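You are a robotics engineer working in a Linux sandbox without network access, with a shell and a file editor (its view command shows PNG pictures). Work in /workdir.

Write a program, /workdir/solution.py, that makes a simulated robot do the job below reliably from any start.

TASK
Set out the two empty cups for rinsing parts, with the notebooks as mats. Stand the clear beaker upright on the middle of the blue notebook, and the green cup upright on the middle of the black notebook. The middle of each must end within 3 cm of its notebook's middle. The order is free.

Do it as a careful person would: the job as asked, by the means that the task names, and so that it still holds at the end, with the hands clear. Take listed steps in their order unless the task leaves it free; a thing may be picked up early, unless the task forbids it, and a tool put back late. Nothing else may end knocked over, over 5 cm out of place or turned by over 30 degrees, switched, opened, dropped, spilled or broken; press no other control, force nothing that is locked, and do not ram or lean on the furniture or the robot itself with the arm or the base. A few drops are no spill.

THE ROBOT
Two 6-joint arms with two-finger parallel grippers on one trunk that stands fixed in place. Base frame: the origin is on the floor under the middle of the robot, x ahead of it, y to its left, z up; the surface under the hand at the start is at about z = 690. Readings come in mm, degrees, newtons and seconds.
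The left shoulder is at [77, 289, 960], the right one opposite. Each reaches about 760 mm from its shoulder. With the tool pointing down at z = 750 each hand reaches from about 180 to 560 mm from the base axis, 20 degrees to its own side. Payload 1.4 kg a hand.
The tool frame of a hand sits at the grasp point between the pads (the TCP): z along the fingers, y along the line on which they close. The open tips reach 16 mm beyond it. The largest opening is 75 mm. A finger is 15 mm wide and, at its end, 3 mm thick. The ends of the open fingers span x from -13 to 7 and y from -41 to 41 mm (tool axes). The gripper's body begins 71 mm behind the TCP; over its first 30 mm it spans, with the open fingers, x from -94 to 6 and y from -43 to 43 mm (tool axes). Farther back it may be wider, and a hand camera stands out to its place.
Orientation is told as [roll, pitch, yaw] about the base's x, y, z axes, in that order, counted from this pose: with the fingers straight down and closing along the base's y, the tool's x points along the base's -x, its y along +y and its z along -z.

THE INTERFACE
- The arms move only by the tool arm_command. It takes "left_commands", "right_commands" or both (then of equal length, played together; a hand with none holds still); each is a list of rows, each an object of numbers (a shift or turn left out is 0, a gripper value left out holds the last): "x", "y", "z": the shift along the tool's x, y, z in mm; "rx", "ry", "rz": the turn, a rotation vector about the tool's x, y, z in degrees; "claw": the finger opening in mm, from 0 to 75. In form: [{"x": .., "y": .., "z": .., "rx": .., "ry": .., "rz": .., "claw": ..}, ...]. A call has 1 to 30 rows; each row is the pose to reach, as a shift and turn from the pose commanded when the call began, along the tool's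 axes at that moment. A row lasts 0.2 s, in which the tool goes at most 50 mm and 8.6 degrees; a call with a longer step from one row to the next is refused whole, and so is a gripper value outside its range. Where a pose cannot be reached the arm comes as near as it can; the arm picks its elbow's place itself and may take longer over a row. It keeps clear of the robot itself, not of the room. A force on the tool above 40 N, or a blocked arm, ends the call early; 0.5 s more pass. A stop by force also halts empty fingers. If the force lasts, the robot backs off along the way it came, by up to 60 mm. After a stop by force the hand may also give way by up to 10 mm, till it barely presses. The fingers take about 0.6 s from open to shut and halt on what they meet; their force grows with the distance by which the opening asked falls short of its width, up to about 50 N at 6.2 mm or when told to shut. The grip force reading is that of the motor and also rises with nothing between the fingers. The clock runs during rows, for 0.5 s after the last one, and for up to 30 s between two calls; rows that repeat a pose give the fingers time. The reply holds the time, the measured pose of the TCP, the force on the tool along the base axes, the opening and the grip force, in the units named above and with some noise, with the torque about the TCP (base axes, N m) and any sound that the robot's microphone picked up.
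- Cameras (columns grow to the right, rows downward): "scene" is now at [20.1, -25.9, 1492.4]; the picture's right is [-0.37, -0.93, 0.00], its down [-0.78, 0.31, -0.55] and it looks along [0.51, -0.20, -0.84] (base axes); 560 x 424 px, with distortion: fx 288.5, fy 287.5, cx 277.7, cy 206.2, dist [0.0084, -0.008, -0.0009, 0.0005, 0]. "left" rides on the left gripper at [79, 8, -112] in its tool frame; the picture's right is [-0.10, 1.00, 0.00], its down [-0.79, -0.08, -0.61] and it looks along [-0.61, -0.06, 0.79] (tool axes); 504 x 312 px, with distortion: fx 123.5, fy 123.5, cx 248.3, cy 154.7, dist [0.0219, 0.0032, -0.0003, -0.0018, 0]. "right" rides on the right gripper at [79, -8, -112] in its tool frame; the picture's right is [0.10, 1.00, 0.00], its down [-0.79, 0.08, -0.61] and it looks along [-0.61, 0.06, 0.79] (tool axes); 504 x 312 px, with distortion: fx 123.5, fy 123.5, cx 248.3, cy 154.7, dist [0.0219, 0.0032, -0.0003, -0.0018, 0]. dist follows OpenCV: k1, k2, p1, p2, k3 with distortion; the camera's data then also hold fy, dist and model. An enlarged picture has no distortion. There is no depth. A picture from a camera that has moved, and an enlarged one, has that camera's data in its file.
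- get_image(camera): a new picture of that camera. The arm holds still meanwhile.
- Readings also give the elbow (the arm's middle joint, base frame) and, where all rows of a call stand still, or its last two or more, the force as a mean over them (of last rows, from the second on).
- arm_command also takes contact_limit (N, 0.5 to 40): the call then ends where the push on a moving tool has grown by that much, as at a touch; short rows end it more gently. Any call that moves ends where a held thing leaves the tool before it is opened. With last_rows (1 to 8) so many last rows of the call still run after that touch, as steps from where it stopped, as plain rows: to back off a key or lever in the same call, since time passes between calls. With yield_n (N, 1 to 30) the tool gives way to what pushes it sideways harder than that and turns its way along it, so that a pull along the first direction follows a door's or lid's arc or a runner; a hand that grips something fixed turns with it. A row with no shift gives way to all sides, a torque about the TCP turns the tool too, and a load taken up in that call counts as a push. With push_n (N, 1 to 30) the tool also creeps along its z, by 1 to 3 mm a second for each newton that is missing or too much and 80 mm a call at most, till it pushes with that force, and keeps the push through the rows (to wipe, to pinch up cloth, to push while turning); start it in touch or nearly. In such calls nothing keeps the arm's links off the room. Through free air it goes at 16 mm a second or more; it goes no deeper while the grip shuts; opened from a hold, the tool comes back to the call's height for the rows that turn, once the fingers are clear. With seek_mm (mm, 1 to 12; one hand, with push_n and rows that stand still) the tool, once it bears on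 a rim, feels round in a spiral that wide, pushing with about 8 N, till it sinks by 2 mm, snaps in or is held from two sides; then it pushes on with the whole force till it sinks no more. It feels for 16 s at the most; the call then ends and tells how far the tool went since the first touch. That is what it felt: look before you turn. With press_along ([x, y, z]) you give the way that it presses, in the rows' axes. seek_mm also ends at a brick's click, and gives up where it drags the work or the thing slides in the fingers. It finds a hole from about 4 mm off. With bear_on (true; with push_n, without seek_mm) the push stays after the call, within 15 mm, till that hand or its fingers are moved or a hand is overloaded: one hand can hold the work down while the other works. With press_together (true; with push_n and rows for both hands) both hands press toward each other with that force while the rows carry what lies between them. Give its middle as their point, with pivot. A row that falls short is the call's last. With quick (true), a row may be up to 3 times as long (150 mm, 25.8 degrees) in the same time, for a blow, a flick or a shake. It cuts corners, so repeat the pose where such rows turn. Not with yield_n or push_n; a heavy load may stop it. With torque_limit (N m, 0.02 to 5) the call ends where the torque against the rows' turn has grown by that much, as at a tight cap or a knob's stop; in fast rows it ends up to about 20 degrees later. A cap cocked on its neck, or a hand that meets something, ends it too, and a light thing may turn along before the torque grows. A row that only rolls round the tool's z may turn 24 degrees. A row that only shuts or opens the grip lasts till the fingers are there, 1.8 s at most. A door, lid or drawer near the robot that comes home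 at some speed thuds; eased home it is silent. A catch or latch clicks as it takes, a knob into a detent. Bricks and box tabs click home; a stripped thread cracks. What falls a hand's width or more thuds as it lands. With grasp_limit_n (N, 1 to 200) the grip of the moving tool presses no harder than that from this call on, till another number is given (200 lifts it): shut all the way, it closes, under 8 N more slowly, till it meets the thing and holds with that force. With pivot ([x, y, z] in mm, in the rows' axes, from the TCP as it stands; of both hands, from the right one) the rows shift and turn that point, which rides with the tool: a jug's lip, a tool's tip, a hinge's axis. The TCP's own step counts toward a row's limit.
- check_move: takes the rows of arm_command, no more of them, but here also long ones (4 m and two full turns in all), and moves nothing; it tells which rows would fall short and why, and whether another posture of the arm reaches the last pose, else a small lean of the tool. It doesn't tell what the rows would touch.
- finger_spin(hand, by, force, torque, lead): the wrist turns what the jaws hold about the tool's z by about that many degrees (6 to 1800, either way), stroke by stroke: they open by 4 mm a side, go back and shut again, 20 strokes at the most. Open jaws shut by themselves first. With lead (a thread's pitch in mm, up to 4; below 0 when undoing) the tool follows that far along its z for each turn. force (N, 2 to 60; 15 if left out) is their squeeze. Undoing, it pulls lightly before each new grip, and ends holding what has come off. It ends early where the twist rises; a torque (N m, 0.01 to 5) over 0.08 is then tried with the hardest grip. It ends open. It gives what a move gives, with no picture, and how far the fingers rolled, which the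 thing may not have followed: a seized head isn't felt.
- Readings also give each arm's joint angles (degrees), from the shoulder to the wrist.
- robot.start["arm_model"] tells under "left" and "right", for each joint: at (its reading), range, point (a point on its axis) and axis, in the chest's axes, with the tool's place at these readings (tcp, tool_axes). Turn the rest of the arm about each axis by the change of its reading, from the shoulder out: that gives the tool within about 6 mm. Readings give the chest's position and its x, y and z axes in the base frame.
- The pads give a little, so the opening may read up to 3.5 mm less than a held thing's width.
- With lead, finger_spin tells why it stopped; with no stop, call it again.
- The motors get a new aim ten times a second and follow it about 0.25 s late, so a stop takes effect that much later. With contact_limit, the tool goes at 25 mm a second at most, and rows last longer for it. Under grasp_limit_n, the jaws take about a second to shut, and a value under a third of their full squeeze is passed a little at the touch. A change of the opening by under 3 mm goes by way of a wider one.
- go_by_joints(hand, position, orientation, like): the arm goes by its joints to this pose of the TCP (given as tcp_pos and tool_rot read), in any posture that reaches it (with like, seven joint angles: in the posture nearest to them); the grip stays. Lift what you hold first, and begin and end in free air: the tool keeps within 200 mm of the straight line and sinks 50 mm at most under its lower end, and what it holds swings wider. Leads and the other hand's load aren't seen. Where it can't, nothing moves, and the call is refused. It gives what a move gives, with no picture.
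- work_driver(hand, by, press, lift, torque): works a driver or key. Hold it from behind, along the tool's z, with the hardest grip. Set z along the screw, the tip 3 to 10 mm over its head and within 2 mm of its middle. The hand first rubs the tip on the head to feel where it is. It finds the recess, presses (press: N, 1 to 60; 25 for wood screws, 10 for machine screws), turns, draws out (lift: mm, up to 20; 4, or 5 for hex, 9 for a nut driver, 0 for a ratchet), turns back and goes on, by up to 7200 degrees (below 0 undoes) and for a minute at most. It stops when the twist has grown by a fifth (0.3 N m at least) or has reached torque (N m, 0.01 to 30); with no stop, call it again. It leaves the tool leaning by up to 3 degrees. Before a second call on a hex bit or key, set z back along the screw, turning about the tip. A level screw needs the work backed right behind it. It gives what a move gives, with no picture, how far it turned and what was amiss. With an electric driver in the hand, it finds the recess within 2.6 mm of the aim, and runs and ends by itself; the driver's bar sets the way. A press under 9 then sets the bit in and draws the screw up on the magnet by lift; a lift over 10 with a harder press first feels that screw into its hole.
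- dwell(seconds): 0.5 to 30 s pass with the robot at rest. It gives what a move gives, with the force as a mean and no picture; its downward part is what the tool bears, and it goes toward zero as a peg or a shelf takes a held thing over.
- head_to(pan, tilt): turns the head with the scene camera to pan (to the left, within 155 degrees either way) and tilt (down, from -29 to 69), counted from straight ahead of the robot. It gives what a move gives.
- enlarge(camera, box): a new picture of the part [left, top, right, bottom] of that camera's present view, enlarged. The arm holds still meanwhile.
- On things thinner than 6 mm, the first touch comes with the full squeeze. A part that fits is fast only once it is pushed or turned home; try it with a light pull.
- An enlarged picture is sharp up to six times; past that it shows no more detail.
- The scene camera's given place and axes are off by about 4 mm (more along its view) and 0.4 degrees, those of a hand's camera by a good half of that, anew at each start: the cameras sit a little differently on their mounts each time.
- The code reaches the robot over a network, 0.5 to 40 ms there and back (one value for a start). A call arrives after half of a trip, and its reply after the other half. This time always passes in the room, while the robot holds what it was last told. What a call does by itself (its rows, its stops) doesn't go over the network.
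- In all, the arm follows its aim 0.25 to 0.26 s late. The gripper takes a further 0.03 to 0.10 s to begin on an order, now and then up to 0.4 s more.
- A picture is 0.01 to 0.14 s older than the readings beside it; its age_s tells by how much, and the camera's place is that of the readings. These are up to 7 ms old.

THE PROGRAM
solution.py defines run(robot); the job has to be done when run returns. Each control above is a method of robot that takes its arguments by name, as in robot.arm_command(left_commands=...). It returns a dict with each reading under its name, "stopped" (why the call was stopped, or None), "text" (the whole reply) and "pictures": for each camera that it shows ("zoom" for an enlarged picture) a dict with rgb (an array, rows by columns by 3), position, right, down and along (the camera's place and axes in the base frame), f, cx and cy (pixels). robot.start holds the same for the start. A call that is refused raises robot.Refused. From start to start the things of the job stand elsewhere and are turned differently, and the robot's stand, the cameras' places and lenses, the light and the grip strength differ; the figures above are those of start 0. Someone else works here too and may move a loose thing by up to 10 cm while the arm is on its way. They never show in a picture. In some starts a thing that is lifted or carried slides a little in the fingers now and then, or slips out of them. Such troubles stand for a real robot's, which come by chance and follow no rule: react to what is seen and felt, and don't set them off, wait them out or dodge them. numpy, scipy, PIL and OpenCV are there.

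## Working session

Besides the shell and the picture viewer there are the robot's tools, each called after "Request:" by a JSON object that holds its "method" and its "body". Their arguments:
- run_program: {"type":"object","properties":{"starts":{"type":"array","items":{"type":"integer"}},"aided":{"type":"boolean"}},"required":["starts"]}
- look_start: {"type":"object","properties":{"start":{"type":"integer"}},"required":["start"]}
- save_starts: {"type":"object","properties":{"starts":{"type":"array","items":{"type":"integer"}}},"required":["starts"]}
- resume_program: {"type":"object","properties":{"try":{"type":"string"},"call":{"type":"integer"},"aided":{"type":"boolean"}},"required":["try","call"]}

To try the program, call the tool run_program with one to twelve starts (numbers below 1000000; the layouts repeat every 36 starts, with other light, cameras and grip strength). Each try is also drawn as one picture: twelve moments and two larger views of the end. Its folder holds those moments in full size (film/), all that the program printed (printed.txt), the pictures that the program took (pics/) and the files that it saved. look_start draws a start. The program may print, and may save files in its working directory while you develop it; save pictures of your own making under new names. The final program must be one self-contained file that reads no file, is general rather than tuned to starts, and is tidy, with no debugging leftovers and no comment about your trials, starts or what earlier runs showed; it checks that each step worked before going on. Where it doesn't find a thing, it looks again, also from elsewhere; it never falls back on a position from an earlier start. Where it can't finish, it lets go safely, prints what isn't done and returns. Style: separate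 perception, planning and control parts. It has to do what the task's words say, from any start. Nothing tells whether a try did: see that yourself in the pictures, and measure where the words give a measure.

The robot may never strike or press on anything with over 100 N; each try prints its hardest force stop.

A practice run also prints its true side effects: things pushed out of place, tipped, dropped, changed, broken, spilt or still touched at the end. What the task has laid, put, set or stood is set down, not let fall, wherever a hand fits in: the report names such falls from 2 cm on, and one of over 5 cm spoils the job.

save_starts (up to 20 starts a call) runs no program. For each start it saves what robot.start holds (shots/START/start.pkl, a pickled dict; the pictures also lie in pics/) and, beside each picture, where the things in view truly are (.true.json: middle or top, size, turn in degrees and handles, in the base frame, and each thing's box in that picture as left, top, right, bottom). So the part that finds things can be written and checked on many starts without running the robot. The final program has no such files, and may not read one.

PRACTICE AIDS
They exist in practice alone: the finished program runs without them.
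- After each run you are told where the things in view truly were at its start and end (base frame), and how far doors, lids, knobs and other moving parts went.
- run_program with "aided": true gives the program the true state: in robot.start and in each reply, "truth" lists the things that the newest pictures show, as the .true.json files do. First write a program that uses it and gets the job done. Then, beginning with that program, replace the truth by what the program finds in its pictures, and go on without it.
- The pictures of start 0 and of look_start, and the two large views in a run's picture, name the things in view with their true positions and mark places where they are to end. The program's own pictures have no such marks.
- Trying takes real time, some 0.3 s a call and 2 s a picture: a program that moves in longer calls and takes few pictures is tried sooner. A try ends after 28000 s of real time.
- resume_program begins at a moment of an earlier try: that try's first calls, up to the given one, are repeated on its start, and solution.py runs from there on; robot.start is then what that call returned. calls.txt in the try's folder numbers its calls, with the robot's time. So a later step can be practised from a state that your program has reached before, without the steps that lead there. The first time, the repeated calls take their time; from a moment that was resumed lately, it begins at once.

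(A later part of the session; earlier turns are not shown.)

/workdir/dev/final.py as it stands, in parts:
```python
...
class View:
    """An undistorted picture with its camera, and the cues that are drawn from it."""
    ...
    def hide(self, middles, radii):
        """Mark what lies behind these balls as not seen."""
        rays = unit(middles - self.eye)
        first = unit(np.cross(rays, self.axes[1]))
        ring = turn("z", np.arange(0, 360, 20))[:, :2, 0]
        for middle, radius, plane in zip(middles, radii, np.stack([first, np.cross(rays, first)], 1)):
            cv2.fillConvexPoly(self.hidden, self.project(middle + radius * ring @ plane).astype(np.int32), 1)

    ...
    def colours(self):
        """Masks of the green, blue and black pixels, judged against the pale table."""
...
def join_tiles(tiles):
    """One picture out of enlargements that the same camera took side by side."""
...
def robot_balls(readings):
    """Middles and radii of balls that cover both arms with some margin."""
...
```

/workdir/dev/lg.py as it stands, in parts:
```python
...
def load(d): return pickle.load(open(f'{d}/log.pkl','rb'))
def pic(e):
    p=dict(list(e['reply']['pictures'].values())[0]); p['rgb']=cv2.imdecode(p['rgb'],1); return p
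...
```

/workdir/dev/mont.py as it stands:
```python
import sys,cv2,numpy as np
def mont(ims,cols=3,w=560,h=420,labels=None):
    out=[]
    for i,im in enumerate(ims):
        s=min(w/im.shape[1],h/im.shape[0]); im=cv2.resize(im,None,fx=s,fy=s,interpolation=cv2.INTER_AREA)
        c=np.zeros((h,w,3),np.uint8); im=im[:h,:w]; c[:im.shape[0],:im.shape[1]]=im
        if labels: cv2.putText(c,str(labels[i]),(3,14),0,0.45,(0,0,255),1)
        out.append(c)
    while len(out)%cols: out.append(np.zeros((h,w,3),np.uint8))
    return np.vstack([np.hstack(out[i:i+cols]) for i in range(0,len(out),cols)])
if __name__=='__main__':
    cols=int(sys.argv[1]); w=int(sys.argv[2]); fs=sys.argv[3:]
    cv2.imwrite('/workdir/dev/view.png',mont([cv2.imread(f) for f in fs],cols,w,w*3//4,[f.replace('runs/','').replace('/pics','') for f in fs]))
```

```bash
cd /workdir/dev && cat src/d_arm.py src/e_job.py src/z_log.py
```

```text
# ======================================================================================
# Control
# ======================================================================================

TRAVEL_Z = 960.0
OPEN_GAP = 50.0


class Setback(Exception):
    """A step did not work; the job goes on from a fresh look at the table."""


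def persist(step, tries=3):
    """Do a step that cannot be left out, and do it again if it is stopped."""
    for _ in range(tries):
        with suppress(Setback):
            return step()


class Arm:
    """Moves one hand through poses given in the base frame."""

    def __init__(self, robot, side):
        self.robot, self.side = robot, side
        self.reach = Reach(robot.start, side)
        self.readings = robot.start
        self.aim, self.aim_axes = self.pose()
        self.parked = False
        self.load = None  # the cup last gripped, in the tool frame

    def pose(self):
        return tool_pose(self.readings, self.side)

    @property
    def gap(self):
        return self.readings[self.side + "_finger_gap"]

    @property
    def holding(self):
        return self.load is not None and 1.2 < self.gap < 20.0

    def _send(self, poses, claw=None):
        rows = []
        for position, axes in poses:
            shift = (position - self.aim) @ self.aim_axes
            twist = Rotation.from_matrix(self.aim_axes.T @ axes).as_rotvec(degrees=True)
            rows.append(dict(zip(("x", "y", "z", "rx", "ry", "rz"), map(float, [*shift, *twist]))))
        if claw is not None:
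            for row, gap in zip(rows, np.broadcast_to(claw, len(rows))):
                row["claw"] = float(gap)
        self.parked = False
        try:
            self.readings = self.robot.arm_command(**{self.side + "_commands": rows})
        except self.robot.Refused as refusal:
            raise Setback(f"a move was refused ({refusal})") from refusal
        if self.readings["stopped"]:
            self.aim, self.aim_axes = self.pose()
            raise Setback(self.readings["stopped"])
        self.aim, self.aim_axes = poses[-1]

    def follow(self, waypoints, stride=20.0, claw=None):
        """Pass through the poses at about `stride` mm a row, easing in and out."""
        places = np.array([self.aim] + [position for position, _ in waypoints])
        turns = Rotation.from_matrix([self.aim_axes] + [axes for _, axes in waypoints])
        angles = np.degrees((turns[:-1].inv() * turns[1:]).magnitude())
        rows = np.maximum(norm(np.diff(places, axis=0)) / stride, angles / 5.0) + 1e-6
        marks = np.concatenate([[0.0], np.cumsum(rows)])
        share = np.linspace(0, 1, int(np.ceil(marks[-1])) + 1)[1:]
        along = marks[-1] * np.minimum(share ** 2 * (3 - 2 * share), 1.0)
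        path = np.stack([np.interp(along, marks, column) for column in places.T], axis=-1)
        poses = list(zip(path, Slerp(marks, turns)(along).as_matrix()))
        for first in range(0, len(poses), 30):
            self._send(poses[first:first + 30], claw)

    def shift(self, offset, stride=10.0):
        self.follow([(self.aim + offset, self.aim_axes)], stride)

    def home_in(self, position, axes):
        """Move so that the measured pose, which trails the aim, comes to this one."""
        self.follow([(self.aim + position - self.pose()[0], axes)], 10.0)

    def rise_to(self, height):
        """Make up for sag, in small steps, since joints that stick come free with a jump."""
        for _ in range(3):
            if self.pose()[0][2] < height - 6.0:
                self.shift(7.0 * UP)

    def touch_down(self, expected_z):
        """Lower the held cup in small steps until the hand no longer follows its aim.

        Joint friction swamps the force reading and also holds the hand back for a moment, so
        a halt well above `expected_z` has to last longer before it counts."""
        heights = [self.pose()[0][2]]
        while self.holding and heights[-1] > expected_z - 30.0 and len(heights) < 40:
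            self.shift(-4.0 * UP)
            heights.append(self.pose()[0][2])
            steps, lag = (2, 9.0) if heights[-1] < expected_z + 6.0 else (3, 14.0)
            if len(heights) > steps and heights[-1 - steps] - heights[-1] < 2.0 and heights[-1] - self.aim[2] > lag:
                self.shift((heights[-1] - self.aim[2] - 3.0) * UP)
                return

    def grip(self, cup):
        """Shut the jaws gently on the wall of this cup."""
        self._send([(self.aim, self.aim_axes)] * 5, np.linspace(0.8 * OPEN_GAP, 0.0, 5))
        self.load = cup.into_frame(*self.pose())

    def release(self):
        """Open the jaws gently. A cup that leans far would catch on the inner finger as it
        rights itself, so the hand goes along with its rim as far as the arm reaches."""
        cup = self.load.out_of_frame(*self.pose())
        lean = at_height(cup.foot - cup.rim, 0.0)
        ways = unit(lean) * np.linspace(0.0, max(norm(lean) - 9.0, 0.0), 5)[:, None]
        within = max(np.sum(self.reach.spare(self.aim + ways, self.aim_axes) > 0), 1)
        poses = [(self.aim + ways[min(row, within - 1)], self.aim_axes) for row in range(7)]
        self._send(poses, np.linspace(self.gap + 5.0, OPEN_GAP, len(poses)))

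    def let_go(self):
        """Set down what the hand holds, and rise straight out of the cup."""
        if self.holding:
            with suppress(Setback):  # a stop on the way down is a touch, too
                self.touch_down(self.pose()[0][2] - CARRY_CLEARANCE)
        if self.holding:
            persist(self.release)
        persist(lambda: self.shift(55.0 * UP))

    def travel(self, position, axes, claw=None):
        """Rise, swing round the shoulder above everything on the table, and sink to the pose."""
        hub = self.reach.hub
        first, last = self.reach.heading(self.aim), self.reach.heading(position)
        leans = Slerp([0, 1], Rotation.from_matrix([turn("z", -first) @ self.aim_axes,
                                                    turn("z", -last) @ axes]))
        waypoints = []
        for share in np.linspace(0, 1, 9):
            swing = turn("z", first + share * (last - first))
            radius = (1 - share) * norm(self.aim[:2] - hub) + share * norm(position[:2] - hub)
            place, lean = at_height(hub + radius * swing[:2, 0], TRAVEL_Z), swing @ leans(share).as_matrix()
            nearer = place - np.arange(0.0, 120.0, 5.0)[:, None] * (swing[:, 0] + 0.5 * UP)
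            waypoints.append((nearer[np.argmax(self.reach.spare(nearer, lean) > 5.0)], lean))
        self.follow(waypoints + [(position, axes)], 30.0, claw)

    def park(self):
        """Swing out to the side, where the arm hides nothing from the head."""
        if not self.parked:
            swing = turn("z", 45.0 if self.side == "left" else -45.0)
            place = at_height(self.reach.hub + 290.0 * swing[:2, 0], TRAVEL_Z + 20.0)
            persist(lambda: self.travel(place, swing @ turn("y", -15.0) @ FINGERS_DOWN))
            self.parked = True


class Job:
    """Looks, moves one cup, and looks again, until both cups are seen in their places."""

    ROUNDS = 14
    LEG = 110.0          # a carry pauses for a look after this distance
    ARM_ERROR = 24.0     # a cup met farther than this from where the head saw it has been moved
    SAFE_SLIDE = 13.0    # a cup that has sunk farther in the fingers is gripped anew
    WELL_PLACED = 20.0   # a cup farther than this from the notebook's middle is set again
    PLACED = 26.0        # the task's limit, less the error of measuring

    def __init__(self, robot):
        self.robot = robot
        self.arms = {side: Arm(robot, side) for side in SIDES}
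        self.planner = Planner({side: arm.reach for side, arm in self.arms.items()})
        self.eyes = Eyes(robot)
        self.table = Table()

    def run(self):
        set_down = dict.fromkeys(CUP_KINDS, 0)
        idle_looks = 0
        self._look()
        for _ in range(self.ROUNDS):
            waiting = [kind for kind in CUP_KINDS
                       if self.table.miss(kind) > (self.WELL_PLACED if set_down[kind] < 3 else self.PLACED)]
            if not waiting or idle_looks == 2:
                break
            transfer = self.planner.next_transfer(self.table, waiting)
            idle_looks = 0 if transfer else idle_looks + 1
            if transfer:
                set_down[transfer.pinch.kind] += self._attempt(transfer)
            self._look()
        self._report()

    def _look(self):
        for arm in self.arms.values():
            arm.park()
        self.table = self.eyes.survey(self.robot.dwell(seconds=0.5), self.table)

    def _attempt(self, transfer):
        """Try one transfer and end with the hand empty. Tells whether it went through."""
        arm = self.arms[transfer.side]
        try:
            self._pick(arm, transfer)
            self._carry(arm, transfer)
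            return True
        except Setback as setback:
            print(f"{transfer.pinch.kind.name}: {setback}")
            self.planner.note_failure(transfer)
            return False
        finally:
            arm.let_go()

    def _pick(self, arm, transfer):
        """Close in on the cup under the hand camera's eye, and pinch its wall."""
        cup, heading = self.table.cups[transfer.pinch.kind], transfer.pick_heading

        def above(rise):
            return transfer.pinch.tool(cup.middle + rise * cup.axis, cup_frame(cup, heading))

        def take_aim(expected, reach):
            found = self.eyes.sight(arm.side, expected, reach)
            if found is None:
                raise Setback("it is not where it was seen")
            transfer.pinch = transfer.pinch.corrected(cup, found, heading)
            return found

        arm.travel(*above(HOVER), claw=OPEN_GAP)
        seen = take_aim(cup, 26.0)
        for _ in range(3):
            arm.home_in(*above(LOW_HOVER))
            before, seen = seen, take_aim(seen, 10.0)
            if norm(seen.rim - before.rim) < 6.0:
                break
        else:
            raise Setback("no two looks at it agree")
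        arm.home_in(*above(0.0))
        if norm(arm.pose()[0] - above(0.0)[0]) > 3.0:
            arm.home_in(*above(0.0))
        if norm(arm.pose()[0] - above(0.0)[0]) > 8.0:
            raise Setback("the fingers did not get down over its wall")
        arm.grip(seen)
        if not arm.holding:
            raise Setback("the fingers missed its wall")
        shift = transfer.pinch.shift
        shift += arm.pose()[0] - above(0.0)[0]
        if norm(shift[:2]) > self.ARM_ERROR:
            cup.middle[:2] += shift[:2]
            shift[:2] = 0.0

    def _carry(self, arm, transfer):
        """Bring the cup over its notebook, leg by leg, looking at table and grip between the legs."""
        kind, gripped = transfer.pinch.kind, arm.load
        origin = stance = transfer.pick_stance()
        self._hold_at(arm, transfer, stance[None])
        for _ in range(12):
            middle, frame = transfer.carried(stance)
            self.eyes.update(self.table, arm.readings, Cup(kind, middle, frame[:, 2]))
            goal = self.table.notebooks[kind.mat].middle
            sunk = self._watch_grip(arm, transfer.pinch, gripped)
            if norm(goal - stance[:2]) < 1.0:
                return
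            if sunk > self.SAFE_SLIDE and self.planner.can_regrip(self.table, kind, stance[:2]):
                raise Setback("it has slid down in the fingers")
            leg = transfer.plan_leg(stance, goal, self.LEG)
            if leg is None:
                break
            self._hold_at(arm, transfer, leg)
            stance = leg[-1]
        route_cost, route = transfer.plan_route(stance, origin)
        if np.isfinite(route_cost):
            self._hold_at(arm, transfer, route[1:])
        raise Setback("this grip does not get it to its notebook")

    def _watch_grip(self, arm, pinch, gripped):
        """Make up for how the cup has moved in the fingers, and tell how far it has sunk."""
        seen = self.eyes.sight_held(arm.side, arm.load.out_of_frame(*arm.pose()))
        if seen:
            arm.load = seen.into_frame(*arm.pose())
        change = arm.load.foot - gripped.foot - pinch.slide
        if norm(change) > 5.0:
            pinch.slide += change
            arm.shift(-arm.aim_axes @ change)
        return -dot(pinch.slide, gripped.axis)

    @staticmethod
    def _hold_at(arm, transfer, stances):
        """Move the held cup through the stances, and make up for the arm's sag at the end."""
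        positions, axes = transfer.pinch.tool(*transfer.carried(stances))
        arm.follow(list(zip(positions + 3.0 * UP, axes)), 12.0)
        arm.rise_to(positions[-1, 2])
        if not arm.holding:
            raise Setback("it slipped out of the fingers")

    def _report(self):
        for kind in CUP_KINDS:
            miss = self.table.miss(kind)
            if miss <= self.PLACED:
                print(f"Done: the {kind.name} stands {miss:.0f} mm from the {kind.mat} notebook's middle.")
            else:
                print(f"Not done: the {kind.name} is not seen upright on the {kind.mat} notebook's middle.")


def run(robot):
    Job(robot).run()


# ---- development only: record every reply
import pickle as _pickle, sys as _sys
class _Rec:
    def __init__(s, robot):
        s._r = robot; s.start = robot.start; s.Refused = robot.Refused; s.log = []; s.truth = {}
        s._note('start', {}, robot.start)
    def _note(s, name, kw, r):
        for t in r.get('truth', []) or []: s.truth[t['name']] = t
        st = []; f = _sys._getframe(2)
        while f and len(st) < 8: st.append(f.f_code.co_name); f = f.f_back
        e = {k: v for k, v in r.items() if k != 'pictures'}
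        e['pictures'] = {c: {k: (cv2.imencode('.png', v)[1] if k == 'rgb' else v) for k, v in p.items()} for c, p in r.get('pictures', {}).items()}
        s.log.append(dict(call=name, kw=kw, reply=e, stack=st, truth=dict(s.truth)))
        extra = [l for l in r['text'].split('\n') if not l.startswith(('t:', 'left_', 'right_', 'chest', 'head pan', 'right joints', 'left joints'))]
        if extra and name not in ('get_image', 'enlarge', 'start'): print('   [call', len(s.log) - 1, name, *extra, ']')
    def __getattr__(s, name):
        def call(**kw):
            r = getattr(s._r, name)(**kw); s._note(name, kw, r); return r
        return call
_run = run
def run(robot):
    rec = _Rec(robot)
    out = _sys.stdout; _sys.stdout = open('out.txt', 'w')
    try: _run(rec)
    finally: _sys.stdout.close(); _sys.stdout = out; _pickle.dump(rec.log, open('log.pkl', 'wb'))
_NAMES={BEAKER:'lab beaker',GREEN_CUP:'scrap cup'}
def _I(v): return ','.join('%d'%round(x) for x in np.atleast_1d(v))
def _hook(cls, name, after):
    f = getattr(cls, name)
    def g(self, *a, **k):
        r = f(self, *a, **k); after(self, r, *a, **k); return r
    setattr(cls, name, g)
_state = {}
def _tab(t): return ' '.join([f'{k.name[:1]}:{_I(c.middle)}/{_I(lean_of(c.axis))}' for k, c in t.cups.items()] + [f'{k}:{_I(b.middle)}' for k, b in t.notebooks.items()] + ['bot:' + ('None' if t.bottle is None else _I(t.bottle))])
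_hook(Eyes, 'survey', lambda s, r, *a: print('survey', len(s.robot.log) - 1, _tab(r)))
_hook(Eyes, 'update', lambda s, r, t, *a: print('update', len(s.robot.log) - 1, _tab(t)))
_fcs = find_cup_in_space
def find_cup_in_space(view, cup, *a):
    c, q = _fcs(view, cup, *a); print('  sight', _I(c.rim - cup.rim), 'lean', _I(lean_of(c.axis)), 'q %.2f' % q); return c, q
_pn = Planner.next_transfer
def plan_next(*a):
    t = _pn(*a)
    if t: _state['kind'] = t.pinch.kind; print('PLAN', t.pinch.kind.name, t.side, t.pinch.tilt, t.pinch.flank, 'cost %.0f' % t.cost)
    return t
Planner.next_transfer = plan_next
def _sent(s, r, *a, **k):
    e = s.robot.log[-1]; t = s.robot.truth.get(_NAMES.get(_state.get('kind')))
    if 'travel' in e['stack']: return
    print('  ', len(s.robot.log) - 1, [n for n in e['stack'] if n not in ('_send', 'g', 'follow', 'shift', 'call', '<lambda>', 'persist')][0], 'aim', _I(s.aim), 'lag', _I(s.pose()[0] - s.aim), 'gap', s.gap, *((_I(t['centre']), 'tilt', t['tilt']) if t else ()))
_hook(Arm, '_send', _sent)
```

```bash
cd /workdir && ls; ls runs 2>/dev/null | head -30; ls runs | wc -l; cat dev/tupd.py; cat dev/summ.py; cat dev/lg.py; cat dev/slides.py; df -h . | tail -1
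```

```text
dev
pics
runs
shots
solution.py
start0
003_start0
004_start30
005_start0
005_start30
006_start1
006_start12
006_start13
006_start2
006_start23
006_start29
006_start3
006_start35
006_start4
006_start5
006_start6
006_start7
007_start1
007_start30
007_start35
008_start10
008_start11
008_start14
008_start15
008_start16
008_start17
008_start18
008_start19
008_start20
008_start21
008_start8
74
import sys,glob; sys.path.insert(0,'/workdir/dev')
from lg import *; from final import *
from multiprocessing import Pool
def one(d):
    cv2.setNumThreads(1); L=load(d); res=[]; books={}
    for i,e in enumerate(L):
        if e['call']=='get_image' and '_overview' in e['stack']:
            v=View(join_tiles([pic(L[i+1]),pic(L[i+2])])); v.hide(*robot_balls([x for x in L[:i] if 'left_elbow' in x['reply']][-1]['reply']))
            for c in ('blue','black'):
                if c not in books: books[c]=find_notebook(v,c)[0]
                elif 'update' in e['stack']:
                    b,s=find_notebook(v,c,books[c]); res.append((s,norm(b.middle-books[c].middle),c,d[-11:],i))
    return res
if __name__=='__main__':
    ds=[d for a in sys.argv[1:] for d in sorted(glob.glob(f'/workdir/runs/{a}*'))]
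    R=sum(Pool(2).map(one,ds),[]); S=np.array([r[:2] for r in R])
    for lo in np.arange(-.1,1,.1):
        m=(S[:,0]>=lo)&(S[:,0]<lo+.1)
        if m.any(): print('%.1f n %d max dev %.0f'%(lo,m.sum(),S[m,1].max()))
    print([(round(float(r[0]),2),round(r[1]),*r[2:]) for r in R if r[0]>.15 and r[1]>10])
import sys,glob,pickle,numpy as np
def summ(d):
    L=pickle.load(open(d+'/log.pkl','rb')); out=open(d+'/out.txt').read().split('\n')
    T=L[-1]['truth']; s=d.split('/')[-1]
    if T:
        m=[np.hypot(*(np.array(T[a]['centre'])-T[b]['centre'])[:2]) for a,b in (('lab beaker','log book'),('scrap cup','notebook'))]
        s+=' miss %.0f %.0f z %d %d'%(*m,T['lab beaker']['centre'][2],T['scrap cup']['centre'][2])
    print(s,'calls',len(L),'|',' '.join(l.split('stands ')[1].split(' ')[0] if 'stands' in l else l for l in out if l.startswith(('Done','Not done'))))
    cur=None
    for l in out:
        if l.startswith('PLAN'): 
            if cur: print('   ',cur)
            cur=l[5:]+' :'; last=None
        elif cur is not None:
            w=l.split()
            if ' gap ' in l:
                g=w[w.index('gap')+1]; tl=w[-1] if 'tilt' in l else ''
                if float(g)<30 and (last is None or abs(float(g)-last[0])>0.25 or (tl and abs(float(tl)-last[1])>2.5)): cur+=f' [{w[0]} {w[1][:5]} g{g} t{tl}]'; last=(float(g),float(tl or 0))
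            elif l.startswith(('clear','green','   [call')): cur+=' <<'+l.strip()[:150]+'>>'
    if cur: print('   ',cur)
for a in sys.argv[1:]:
    for d in sorted(glob.glob(f'/workdir/runs/{a}*'),key=lambda d:int(d.split('start')[1].split('_')[0])): summ(d)
import pickle,cv2,numpy as np,sys
sys.path.insert(0,'/workdir/dev')
from mont import mont
def load(d): return pickle.load(open(f'{d}/log.pkl','rb'))
def pic(e):
    p=dict(list(e['reply']['pictures'].values())[0]); p['rgb']=cv2.imdecode(p['rgb'],1); return p
if __name__=='__main__':
    L=load(sys.argv[1]); a,b=int(sys.argv[2]),int(sys.argv[3]); cams=sys.argv[4].split(',')
    idx=[i for i in range(a,min(b+1,len(L))) if L[i]['call']==(sys.argv[5] if len(sys.argv)>5 else 'enlarge') and L[i]['kw']['camera'] in cams]
    cv2.imwrite('/workdir/dev/view.png',mont([pic(L[i])['rgb'][:,:,::-1] for i in idx],4,400,280,idx))
import sys,glob,numpy as np
for a in sys.argv[1:]:
  for d in sorted(glob.glob(f'/workdir/runs/{a}*'),key=lambda d:int(d.split('start')[1].split('_')[0])):
    last=None; first=False
    for l in open(d+'/out.txt'):
        w=l.split()
        if l.startswith('PLAN'): print('\n',d.split('/')[-1],w[1],w[3],w[4],end=': '); first=True; last=None
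        if l.startswith('  sight') and first: print('S',w[1],w[-1],end=' | '); first=False
        if ' gap ' in l and 'tilt' in l and w[1]!='touch_down':
            v=lambda s:np.array(list(map(float,s.split(','))))
            g=float(w[7]); hz=v(w[3])[2]+v(w[5])[2]; cz=v(w[8])[2]
            if g<30:
                if last is None: last=cz-hz
                print('%d'%(cz-hz-last),end=' ')
/dev/vda        252G  4.7G   77G   6% /
```

```bash
cd /workdir && cat > dev/tv.py <<'E'
import sys,glob; sys.path.insert(0,'/workdir/dev')
from lg import *; from final import *
ims=[];names=[]
for d in sys.argv[1:]:
    L=load('/workdir/runs/'+d)
    idx=[i for i,e in enumerate(L) if e['call']=='get_image' and '_overview' in e['stack'] and 'survey' in e['stack']]
    for i in idx[:1]+idx[2:3]:
        v=View(join_tiles([pic(L[i+1]),pic(L[i+2])])); v.hide(*robot_balls([x for x in L[:i] if 'left_elbow' in x['reply']][-1]['reply']))
        im=v.rgb.astype(np.uint8)[:,:,::-1].copy(); ims.append(im.copy()); names.append(i)
        im[v.colours['black']]=(0,0,255); im[v.hidden>0]//=2; ims.append(im); names.append(i)
cv2.imwrite('/workdir/dev/view.png',mont(ims,2,800,330,names))
E
ls runs | grep 013; python3 dev/tv.py 013_start174 013_start203
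```

```text
013_start138
013_start174
013_start200
013_start201
013_start202
013_start203
013_start204
013_start33
013_start66
013_start73
013_start85
013_start95
```

View /workdir/dev/view.png

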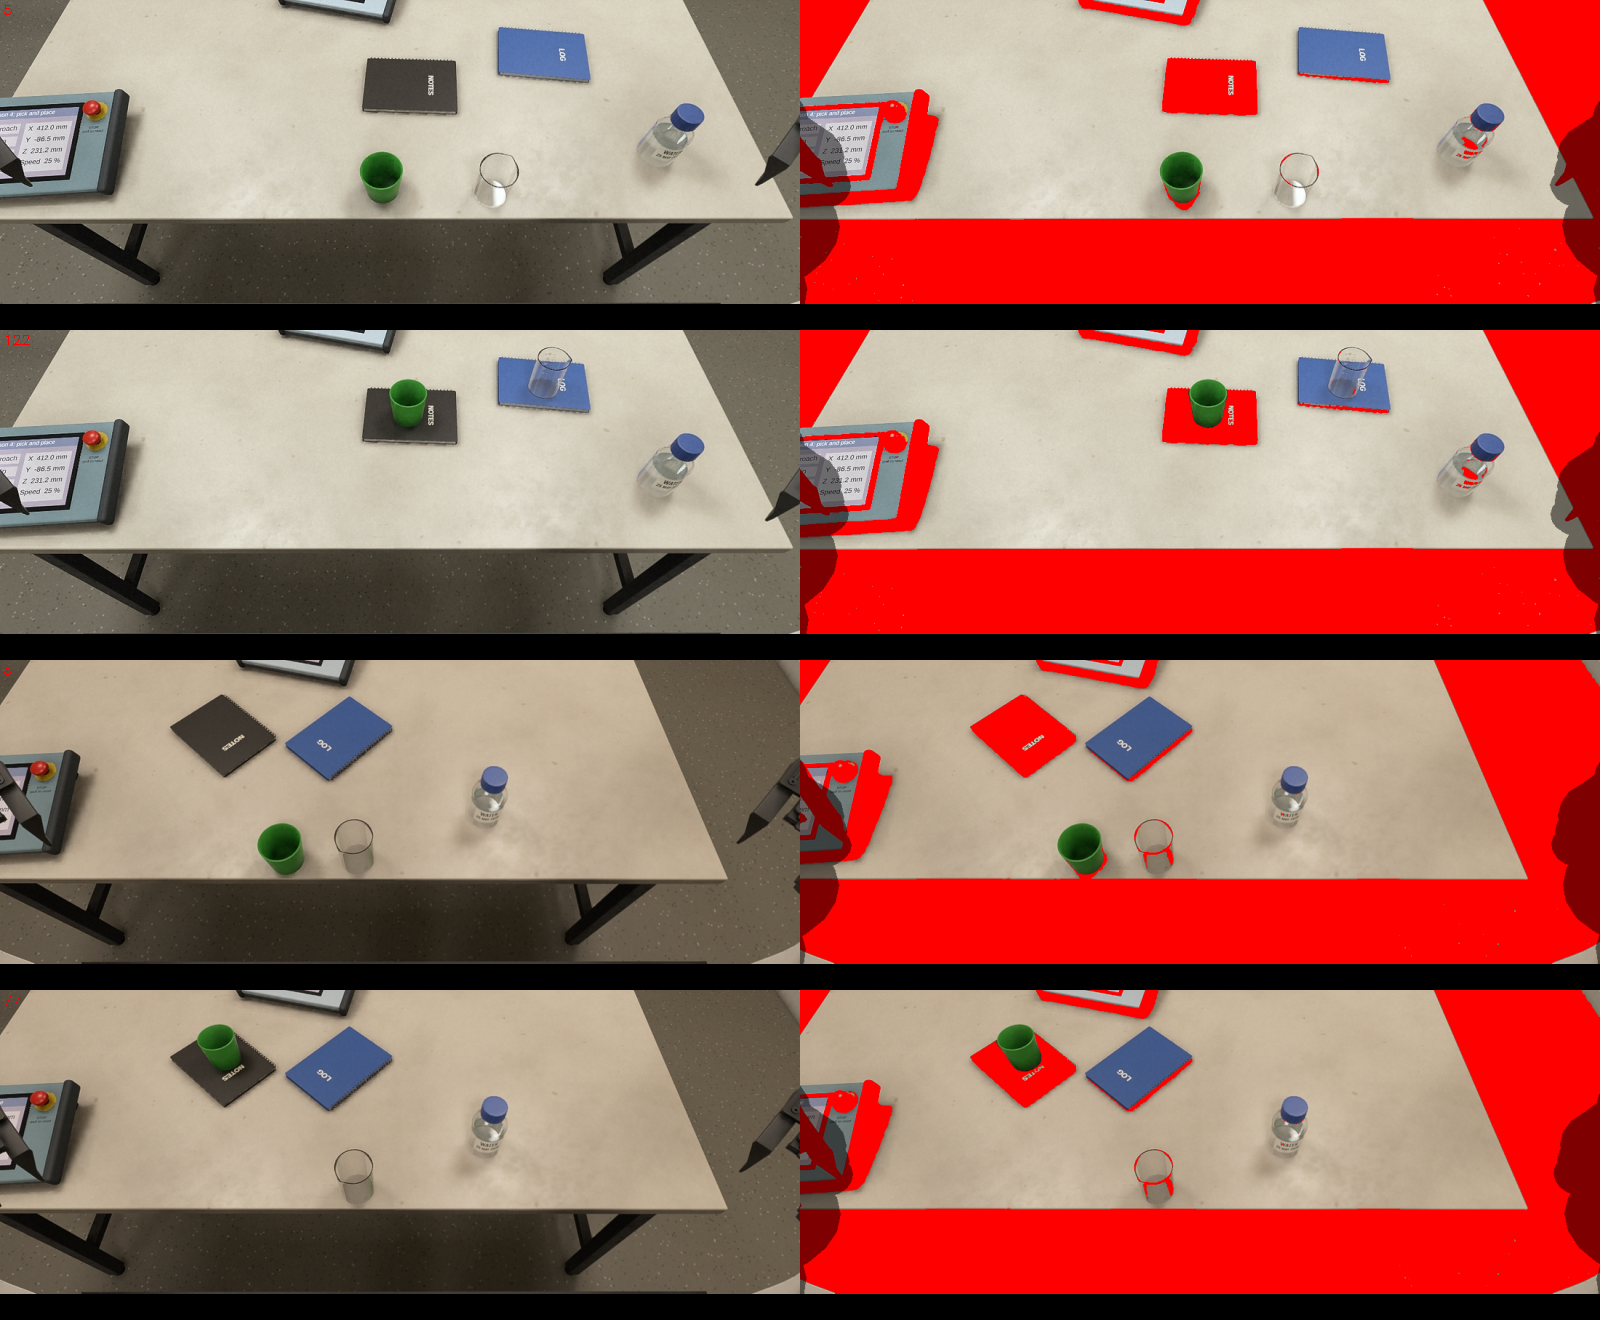

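```bash
cd /workdir && python3 dev/slides.py 006 007 008 009 010 013 | cut -c1-150
```

```text
 007_start1 clear right 54: S -6,1,-9 0.60 | 0 -1 -2 -2 -3 
 007_start1 green left 35: S -14,-14,13 0.87 | 0 -1 -1 -1 -1 
 007_start30 clear right 54: S 1,2,-1 0.75 | 0 -1 -20 -20 -21 -22 
 007_start30 green right 54: S 1,4,2 0.96 | 0 -2 -2 -2 -2 
 007_start35 clear right 28: S 30,-8,0 0.22 | 
 007_start35 clear right 28: S 6,7,5 0.86 | 0 -1 -11 -11 -11 
 007_start35 green right 54: S 3,14,6 0.92 | 0 -1 -2 -2 -4 
 008_start8 clear right 20: S -9,3,3 0.86 | 0 -1 0 0 
 008_start8 green left 28: S -10,-6,-4 0.89 | 0 -1 -1 -1 
 008_start9 green left 28: S 3,-12,1 0.93 | 0 -1 -1 -1 
 008_start9 clear right 20: S 0,2,-2 0.89 | 0 -1 -1 1 1 
 008_start10 clear right 35: S -7,-3,6 0.93 | 0 -1 -1 0 2 3 
 008_start10 green left 28: S -20,41,-8 0.85 | 
 008_start10 green left 28: S 0,-5,-11 0.91 | 0 0 2 3 3 
 008_start11 clear right 28: S 1,1,0 0.87 | 0 -1 -1 -2 -3 
 008_start11 green left 20: S 4,-14,0 0.98 | 0 0 1 0 0 -1 
 008_start14 clear right 42: S 5,11,4 0.83 | 0 1 1 0 -1 
 008_start14 green left 42: S 16,-49,-6 0.57 | 
 008_start14 green left 42: S 7,2,-1 0.94 | 0 0 -1 0 1 0 
 008_start15 clear right 28: S -10,-36,3 0.71 | 0 0 -1 -2 -2 -1 
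 008_start15 clear right 28: S 7,5,7 0.90 | 0 1 -1 -1 
 008_start15 green left 28: S 13,-4,1 0.92 | 0 -1 -1 -3 -3 
 008_start16 green left 20: S -15,-16,-7 0.16 | 
 008_start16 clear left 35: S -2,-5,7 0.86 | 0 -1 0 -1 
 008_start16 green left 20: S 7,-2,6 0.91 | 0 0 1 0 
 008_start17 clear right 20: S 0,15,-1 0.91 | 0 -1 0 -1 
 008_start17 green left 20: S 3,10,-2 0.95 | 0 0 0 0 -1 
 008_start18 clear right 42: S 7,7,4 0.82 | 0 -1 -1 0 1 0 
 008_start18 green left 28: S 10,-9,4 0.94 | 0 1 0 0 
 008_start19 clear right 20: S 27,14,27 0.25 | 
 008_start19 clear right 20: S 9,-6,4 0.88 | 0 -1 2 2 
 008_start19 green left 28: S 3,1,-8 0.92 | 0 0 2 3 
 008_start20 clear right 35: S 1,7,1 0.86 | 0 -1 -1 -1 -2 
 008_start20 green left 35: S 2,2,4 0.90 | 0 0 -1 -2 
 008_start21 clear right 28: S -6,1,-2 0.80 | 0 0 -1 -2 
 008_start21 green left 28: S -2,-1,3 0.85 | 0 -1 -1 -1 
 009_start22 clear right 20: S -3,-2,-2 0.87 | 0 -1 0 0 1 -1 0 
 009_start22 green left 42: S 6,-13,7 0.94 | 0 -1 0 0 -1 -2 -2 
 009_start24 clear right 28: S -1,10,3 0.90 | 0 0 -1 -1 0 0 0 
 009_start24 green left 42: S 9,5,4 0.93 | 0 0 0 1 0 -1 
 009_start25 clear right 20: S 1,18,4 0.88 | 0 -3 -9 -9 -10 -8 -8 
 009_start25 green left 20: S 0,10,-3 0.89 | 0 0 0 1 0 0 -1 
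 009_start26 clear right 35: S 6,3,-3 0.83 | 0 -1 0 -1 -1 -2 -3 -2 
 009_start26 green left 54: S -2,-5,6 0.93 | 0 -1 0 -2 -3 -4 -4 
 009_start27 clear right 48: S 9,-10,-9 0.81 | 0 -1 -2 -3 -2 -1 0 -1 -1 
 009_start27 green left 28: S -22,24,5 0.81 | 
 009_start27 green left 28: S 5,0,7 0.91 | 0 -1 0 0 0 -1 
 009_start28 clear right 35: S -1,7,4 0.85 | 0 -1 -1 0 0 0 -1 -1 
 009_start28 green left 20: S -3,-5,0 0.92 | 0 -1 -1 -2 0 0 -1 
 009_start30 clear right 54: S 1,2,0 0.75 | 0 0 0 1 0 -1 -1 -2 -3 
 009_start30 green right 54: S 1,4,2 0.95 | 0 0 -1 -2 -2 -1 -2 -2 -3 -2 
 009_start31 clear right 42: S 13,-30,15 0.90 | 0 -1 -1 -1 -1 0 -1 0 -1 
 009_start31 green left 28: S 13,10,0 0.89 | 0 -1 0 0 -1 -1 
 009_start32 clear right 28: S -5,14,7 0.87 | 0 -1 0 0 0 0 
 009_start32 green left 28: S -5,1,-3 0.91 | 0 1 0 0 0 1 1 
 009_start33 clear right 48: S 2,13,2 0.82 | 0 0 -1 -1 -1 1 0 1 0 
 009_start33 clear right 48: S 5,16,1 0.95 | 0 -3 -2 -2 0 -1 -1 
 009_start33 green left 42: S -32,-14,-33 0.25 | 
 009_start33 green left 42: S 6,14,9 0.93 | 0 1 1 0 0 -1 -3 
 009_start34 clear left 35: S 0,0,3 0.79 | 0 -2 -2 -1 -2 -2 -3 
 009_start34 green left 42: S 5,13,3 0.89 | 0 0 -1 -1 0 -1 -2 -1 
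 009_start35 clear right 28: S 5,6,4 0.89 | 0 -1 0 -1 0 -1 -1 
 009_start35 green right 54: S 3,10,6 0.93 | 0 -2 -2 -2 -3 -3 -4 -4 
 010_start33 clear right 48: S 1,14,2 0.83 | 0 -3 -1 -1 -2 -2 -2 -2 
 010_start33 green left 42: S 7,10,10 0.95 | 0 0 -2 -2 -3 -4 
 010_start37 clear right 48: S 5,-10,-12 0.72 | 0 -1 -2 -1 -1 -2 -2 
 010_start37 green left 35: S -1,-20,16 0.92 | 0 -1 -1 0 0 
 010_start48 green right 28: S -6,2,-2 0.97 | 0 0 0 -1 -1 
 010_start48 clear right 20: S -6,0,0 0.92 | 0 -1 0 -2 -2 -2 
 010_start49 clear right 54: S 1,1,13 0.70 | 0 -2 -3 -2 -1 -2 -3 
 010_start49 green left 48: S 0,-6,-3 0.93 | 0 -2 -2 -1 -2 -2 
 010_start59 green left 48: S 11,-10,13 0.93 | 0 -2 -3 -1 -2 -3 -4 
 010_start59 clear left 48: S 26,-34,27 0.34 | 
 010_start59 clear left 48: S 3,-15,14 0.82 | 0 0 0 0 1 1 0 
 010_start62 clear right 35: S 39,-13,-2 0.70 | 
 010_start62 clear right 35: S 5,-1,-3 0.80 | 0 -1 -1 -2 -3 
 010_start62 green left 54: S -3,-8,5 0.94 | 0 -1 -1 -2 -3 -3 -4 
 010_start63 clear right 48: S -1,-3,-8 0.88 | 0 -1 -1 -1 0 0 -1 
 010_start63 green left 28: S 2,2,5 0.94 | 0 -2 -2 -2 -3 
 010_start65 clear left 42: S -12,2,21 0.21 | 
 010_start65 clear left 42: S -3,6,-6 0.86 | 0 -2 -2 -2 -2 -3 
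 010_start65 green left 20: S -6,0,-5 0.82 | 0 -1 0 0 -1 -3 
 010_start66 clear right 54: S -10,4,1 0.79 | 0 -2 -2 -2 -2 -3 -4 
 010_start66 green right 54: S -9,5,3 0.96 | 0 -1 -1 0 -2 -4 -1 -5 -5 
 010_start69 clear right 48: S 7,0,3 0.82 | 0 -1 -2 -1 -1 -2 0 -1 
 010_start69 green left 35: S 17,-9,6 0.94 | 0 0 0 -2 -3 -5 
 010_start71 clear right 28: S 8,-1,4 0.84 | 0 -1 -1 -2 -2 -1 
 010_start71 green right 54: S 9,2,5 0.95 | 0 -1 -2 -1 -2 -2 -3 
 010_start102 clear right 54: S 1,-4,1 0.74 | 0 -2 -1 -1 -1 -3 -4 
 010_start102 green right 54: S 1,-1,2 0.92 | 0 -1 -1 -1 -1 
 013_start33 clear right 48: S 1,13,2 0.80 | 0 -2 -2 -2 -1 -26 -26 -25 
 013_start33 clear right 48: S 5,17,1 0.94 | 0 -2 -3 -3 -3 -2 -4 
 013_start33 green left 42: S 7,11,10 0.95 | 0 -1 -2 -3 -5 
 013_start66 clear right 54: S -10,4,1 0.80 | 0 -2 -2 -4 -5 -4 -6 
 013_start66 green right 48: S -9,5,3 0.97 | 0 -1 -2 -6 -7 -6 -7 
 013_start73 green left 35: S -34,3,-22 0.25 | 
 013_start73 clear right 48: S 4,-9,-13 0.86 | 0 -2 -11 -11 -11 -12 -13 
 013_start73 clear right 48: S 0,-5,-12 0.95 | 0 -2 -2 -2 -1 
 013_start73 green left 35: S 4,-17,11 0.92 | 0 -1 -2 -1 -2 
 013_start85 clear right 48: S 11,-5,8 0.71 | 0 -2 -2 -2 -1 -3 -4 
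 013_start85 green left 48: S -2,-10,-4 0.90 | 0 0 -1 -2 -2 
 013_start95 green left 48: S 7,-4,9 0.92 | 0 -2 -1 -1 -1 -2 -4 
 013_start95 clear left 48: S 3,-12,10 0.77 | 0 -1 0 -20 -20 -21 
 013_start95 clear left 48: S 3,-11,9 0.87 | 0 0 -1 -1 -1 -1 
 013_start138 clear right 48: S 2,9,2 0.77 | 0 -1 -1 -2 -2 -2 -3 
 013_start138 green right 48: S 1,12,5 0.92 | 0 -1 -1 0 0 0 
 013_start174 clear right 48: S -5,6,1 0.85 | 0 -2 -2 -2 -2 -2 -1 -2 -4 -4 
 013_start174 green right 48: S -6,9,3 0.93 | 0 -1 -1 0 0 -1 -1 
 013_start200 clear right 35: S 4,-1,-1 0.87 | 0 0 -1 0 -1 
 013_start200 green left 35: S 14,3,3 0.92 | 0 -2 -2 -3 -3 -4 
 013_start201 clear right 28: S 7,-33,0 0.19 | 
 013_start201 clear right 35: S 3,-10,0 0.78 | 0 -2 -2 -3 -2 -1 
 013_start201 green left 28: S 3,-5,2 0.93 | 0 -1 -1 -2 
 013_start202 clear right 20: S -9,-3,-10 0.16 | 
 013_start202 clear right 28: S -13,-5,-5 0.85 | 0 -1 -1 -2 
 013_start202 green left 42: S -1,-12,10 0.94 | 0 -1 -2 -3 -5 
 013_start203 green left 48: S 45,-43,14 0.85 | 
 013_start203 green left 48: S -2,-12,11 0.93 | 0 -1 0 -1 -2 -2 
 013_start203 clear left 48: S -5,-15,13 0.75 | 0 -1 -1 -1 -1 -2 -4 
 013_start203 green left 54: S -11,-11,27 0.90 | 0 -3 -2 -3 -1 -1 -1 2 4 7 9 7 5 1 -1 -3 -6 0 -1 -2 
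 013_start203 green left 54: S -9,-12,25 0.89 | 0 -1 -1 -1 0 0 1 1 1 1 0 
 013_start204 clear right 28: S -13,-8,6 0.91 | 0 -2 -1 0 0 0 0 
 013_start204 green left 42: S 1,-7,7 0.91 | 0 0 -1 0 0 -1 
```

```bash
cd /workdir && cat dev/tgrip.py; for s in 33 73 95; do echo == $s; grep -v "^update\|touch_down" runs/013_start$s/out.txt | awk '/PLAN clear/{p=1} /PLAN green/{p=0} p' | cut -c1-130 | head -42; done
```

```text
import sys,glob,numpy as np
sys.path.insert(0,'/workdir/dev')
from lg import *
from final import *
from multiprocessing import Pool
N={BEAKER:'lab beaker',GREEN_CUP:'scrap cup'}
def rel(c):
    # TCP in the cup frame (origin rim), relative tilt, side lean
    z=c.axis; x=unit(np.array([0,0,1.])-z*z[2]); x=unit(np.cross([0,1.,0],z)); y=np.cross(z,x)
    return -c.rim@np.array([x,y,z]).T, np.degrees(np.arctan2(-z[0],-z[2])), np.degrees(np.arcsin(z[1]))
def one(d):
    cv2.setNumThreads(1)
    L=load(d); res=[]; done=True
    for i,e in enumerate(L):
        if e['call']=='arm_command':
            side=[k for k in e['kw'] if k.endswith('commands')][0].split('_')[0]; r=e['reply']
            if '_pick' in e['stack']:
                if 'grip' in e['stack']: g0=r[side+'_finger_gap']; done=False
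                else: pp,AA=tool_pose(r,side)
        if e['call']=='enlarge' and e['kw']['camera']!='scene':
            p,A=tool_pose(r,side)
            kind=min(N,key=lambda k:norm(np.array(e['truth'][N[k]]['centre'])[:2]-p[:2])); tr=np.array(e['truth'][N[kind]]['centre'],float)
            if '_pick' in e['stack']: lastv=(e,kind,tr)
            elif not done:
                done=True
                c,q=find_cup_in_space(View(join_tiles([pic(lastv[0])])),Cup(lastv[1],lastv[2]),22,4)
                g=c.into_frame(pp,AA); h,q=find_cup_in_space(View(join_tiles([pic(e)])),g.out_of_frame(p,A),12,8)
                a,b=rel(g),rel(h.into_frame(p,A)); fl=np.sign(a[0][1])
                f=lambda a:'x%5.1f y%5.1f depth%5.1f tilt%3.0f side%3.0f'%(a[0][0],a[0][1]*fl,-a[0][2],a[1],a[2]*fl)
                res.append((kind.name[:1],round(a[1]),f'{d[-11:]:11} {f(a)} gap {g0:4.1f} -> {f(b)} gap {r[side+"_finger_gap"]}'))
    return res
if __name__=='__main__':
    ds=[d for a in sys.argv[1:] for d in sorted(glob.glob(f'/workdir/runs/{a}*'))]
    for k,t,s in sorted(sum(Pool(2).map(one,ds),[])): print(k,s)
== 33
PLAN clear beaker right 48 1 cost 20
  sight 1,13,2 lean 0,-3 q 0.80
   15 home_in aim 383,77,817 lag 3,1,6 gap 50.0 410,51,737 tilt 0
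  sight -1,1,0 lean 0,-2 q 0.87
   18 home_in aim 382,79,772 lag 2,1,5 gap 50.0 410,51,737 tilt 0
   19 grip aim 382,79,772 lag 3,2,6 gap 8.4 410,53,738 tilt 1
   20 _hold_at aim 384,81,804 lag -6,-8,-16 gap 7.8 404,45,746 tilt 0
   21 rise_to aim 384,81,811 lag -5,-7,-15 gap 7.6 406,47,754 tilt 1
  sight 2,0,7 lean 0,-3 q 0.69
   27 _watch_grip aim 379,76,810 lag -2,-5,-11 gap 7.6 403,44,757 tilt 1
   28 _hold_at aim 475,27,816 lag -7,-1,-3 gap 7.6 488,-2,772 tilt 2
  sight -1,1,5 lean -2,-3 q 0.66
   34 _hold_at aim 571,-24,816 lag -12,4,-6 gap 1.9 577,-46,744 tilt 7
  sight 8,3,-17 lean 6,-3 q 0.72
   40 _watch_grip aim 573,-28,839 lag -12,-1,-22 gap 1.9 578,-56,751 tilt 8
   41 _hold_at aim 668,-80,839 lag -6,2,-2 gap 1.9 678,-106,772 tilt 6
  sight 9,2,1 lean 9,-3 q 0.55
   56 release aim 664,-78,814 lag 0,1,-3 gap 49.7 679,-108,750 tilt 0
   57 let_go aim 664,-78,869 lag -3,0,-15 gap 49.7 679,-108,750 tilt 0
survey 66 c:672,-119,750/0,0 g:467,263,728/0,0 blue:698,-125 black:652,65 bot:478,-330
PLAN clear beaker right 48 1 cost 14
  sight 5,17,1 lean -2,-2 q 0.94
   70 home_in aim 668,-73,825 lag 1,-2,9 gap 49.7 679,-108,750 tilt 0
  sight -1,0,0 lean -1,-2 q 0.91
   73 home_in aim 667,-71,781 lag -1,-2,5 gap 49.7 679,-108,750 tilt 0
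   74 home_in aim 669,-71,786 lag 2,0,7 gap 49.7 679,-108,750 tilt 0
   75 grip aim 669,-71,786 lag 2,0,7 gap 7.8 681,-105,751 tilt 0
   76 _hold_at aim 671,-71,818 lag -6,-4,-22 gap 7.6 672,-108,752 tilt 2
   77 rise_to aim 671,-71,825 lag -8,-3,-24 gap 7.6 670,-108,756 tilt 3
   78 rise_to aim 671,-71,832 lag -8,-4,-23 gap 7.6 671,-108,764 tilt 3
   79 rise_to aim 671,-71,839 lag -7,-5,-24 gap 7.6 670,-108,770 tilt 3
  sight -1,2,7 lean 0,-2 q 0.72
   85 _hold_at aim 690,-79,819 lag -6,1,0 gap 7.6 697,-106,775 tilt 2
  sight 7,1,2 lean -2,-3 q 0.67
   91 _watch_grip aim 682,-83,822 lag -11,0,-23 gap 7.6 683,-112,753 tilt 2
   104 release aim 682,-83,792 lag -1,2,2 gap 50.5 700,-107,750 tilt 0
   105 let_go aim 682,-83,847 lag -4,1,-15 gap 50.5 700,-107,750 tilt 0
survey 114 c:693,-119,750/0,0 g:467,263,728/0,0 blue:700,-125 black:652,65 bot:478,-330
== 73
PLAN clear beaker right 48 1 cost 21
  sight 4,-9,-13 lean 1,1 q 0.86
   28 home_in aim 385,-121,804 lag 1,2,3 gap 49.9 400,-139,737 tilt 0
  sight 2,0,0 lean 3,1 q 0.83
   31 home_in aim 387,-121,760 lag -2,0,2 gap 49.9 400,-139,737 tilt 0
   32 grip aim 387,-121,760 lag 0,2,3 gap 8.2 396,-144,738 tilt 0
   33 _hold_at aim 388,-119,788 lag -8,-4,-8 gap 7.9 388,-148,753 tilt 1
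  sight 2,-3,2 lean 4,1 q 0.64
   39 _hold_at aim 464,-159,788 lag -6,0,-2 gap 4.0 476,-182,750 tilt 9
  sight -3,1,1 lean -8,-1 q 0.66
   45 _watch_grip aim 448,-161,796 lag -3,-1,-7 gap 4.0 462,-187,753 tilt 9
   46 _hold_at aim 531,-203,805 lag -5,1,-2 gap 4.0 541,-227,767 tilt 9
  sight -2,0,6 lean -7,-1 q 0.64
   52 _hold_at aim 614,-246,809 lag -6,2,-3 gap 4.0 622,-271,769 tilt 8
  sight -2,-1,6 lean -6,-1 q 0.66
   58 _hold_at aim 697,-289,809 lag -5,3,-3 gap 4.0 704,-314,768 tilt 9
  sight -1,0,6 lean -7,-1 q 0.61
   73 release aim 702,-288,789 lag 1,1,6 gap 50.1 693,-319,750 tilt 0
   74 let_go aim 702,-288,844 lag -2,2,-12 gap 50.1 693,-319,750 tilt 0
survey 83 c:689,-314,750/0,0 g:419,82,728/0,0 blue:712,-312 black:575,5 bot:500,-538
PLAN clear beaker right 48 1 cost 11
  sight 0,-5,-12 lean 2,1 q 0.95
   87 home_in aim 688,-289,811 lag 1,2,9 gap 50.1 693,-319,750 tilt 0
  sight 2,-3,1 lean 3,1 q 0.81
   90 home_in aim 692,-293,768 lag 1,3,7 gap 50.1 693,-319,750 tilt 0
   91 grip aim 692,-293,768 lag 2,1,8 gap 8.2 686,-321,751 tilt 1
   92 _hold_at aim 694,-292,801 lag -8,0,-22 gap 8.1 676,-321,752 tilt 3
   93 rise_to aim 694,-292,808 lag -9,0,-23 gap 8.1 675,-321,758 tilt 3
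   94 rise_to aim 694,-292,815 lag -9,0,-22 gap 8.1 675,-321,766 tilt 3
  sight -5,0,6 lean 3,1 q 0.57
   100 _hold_at aim 708,-291,802 lag -5,2,-3 gap 8.1 700,-318,773 tilt 1
  sight 12,-1,4 lean 9,1 q 0.61
   116 release aim 705,-291,774 lag 1,2,-1 gap 49.9 707,-318,750 tilt 0
   117 let_go aim 705,-291,829 lag -3,2,-14 gap 49.9 707,-318,750 tilt 0
survey 126 c:704,-312,750/0,0 g:419,82,728/0,0 blue:712,-312 black:575,5 bot:500,-540
== 95
PLAN clear beaker left 48 1 cost 24
  sight 3,-12,10 lean -2,3 q 0.77
   74 home_in aim 417,93,825 lag 2,1,4 gap 50.3 397,80,737 tilt 0
  sight -2,-1,0 lean -2,3 q 0.79
   77 home_in aim 414,90,781 lag 2,1,4 gap 50.3 397,80,737 tilt 0
   78 grip aim 414,90,781 lag 3,1,4 gap 6.9 403,73,738 tilt 1
   79 _hold_at aim 417,91,810 lag -7,6,-10 gap 6.9 393,79,752 tilt 1
   80 rise_to aim 417,91,817 lag -6,5,-10 gap 6.9 394,78,760 tilt 1
  sight 8,-6,3 lean 0,3 q 0.55
   86 _watch_grip aim 408,99,820 lag -2,1,-5 gap 1.8 394,76,748 tilt 1
   87 _hold_at aim 506,120,813 lag -6,1,-2 gap 1.8 493,94,744 tilt 2
  sight 2,-2,-9 lean -3,1 q 0.62
   93 _watch_grip aim 502,120,828 lag -7,3,-12 gap 1.8 486,97,748 tilt 2
clear beaker: it has slid down in the fingers
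   105 release aim 502,119,800 lag 0,-1,-1 gap 49.7 506,88,737 tilt 0
   106 let_go aim 502,119,855 lag -3,1,-7 gap 49.7 506,88,737 tilt 0
survey 115 c:506,89,737/0,0 g:713,400,741/0,0 blue:708,140 black:715,410 bot:502,-180
PLAN clear beaker left 48 -1 cost 21
  sight 3,-11,9 lean -2,4 q 0.87
   119 home_in aim 496,50,824 lag 3,2,6 gap 49.7 506,88,737 tilt 0
  sight 0,-2,-1 lean -2,4 q 0.79
   122 home_in aim 495,45,780 lag 1,1,5 gap 49.7 506,88,737 tilt 0
   123 grip aim 495,45,780 lag 2,0,6 gap 7.9 510,83,738 tilt 1
   124 _hold_at aim 497,46,810 lag -8,6,-15 gap 7.8 499,89,747 tilt 2
   125 rise_to aim 497,46,817 lag -7,5,-13 gap 7.8 501,88,755 tilt 2
  sight 4,-3,3 lean -1,3 q 0.66
   131 _watch_grip aim 491,50,820 lag -3,2,-9 gap 7.8 499,89,762 tilt 2
   132 _hold_at aim 592,75,826 lag -5,1,-1 gap 7.7 596,108,776 tilt 2
  sight 1,-1,7 lean -2,4 q 0.63
   138 _hold_at aim 693,101,826 lag -4,-1,-2 gap 7.7 697,130,775 tilt 2
  sight 0,2,6 lean -2,5 q 0.65
   154 release aim 693,100,798 lag 2,-1,7 gap 50.3 702,129,750 tilt 0
   155 let_go aim 693,100,853 lag -2,-1,-13 gap 50.3 702,129,750 tilt 0
survey 164 c:702,130,750/0,0 g:714,400,741/0,0 blue:708,140 black:715,410 bot:502,-180
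Done: the clear beaker stands 11 mm from the blue notebook's middle.
Done: the green cup stands 10 mm from the black notebook's middle.
```

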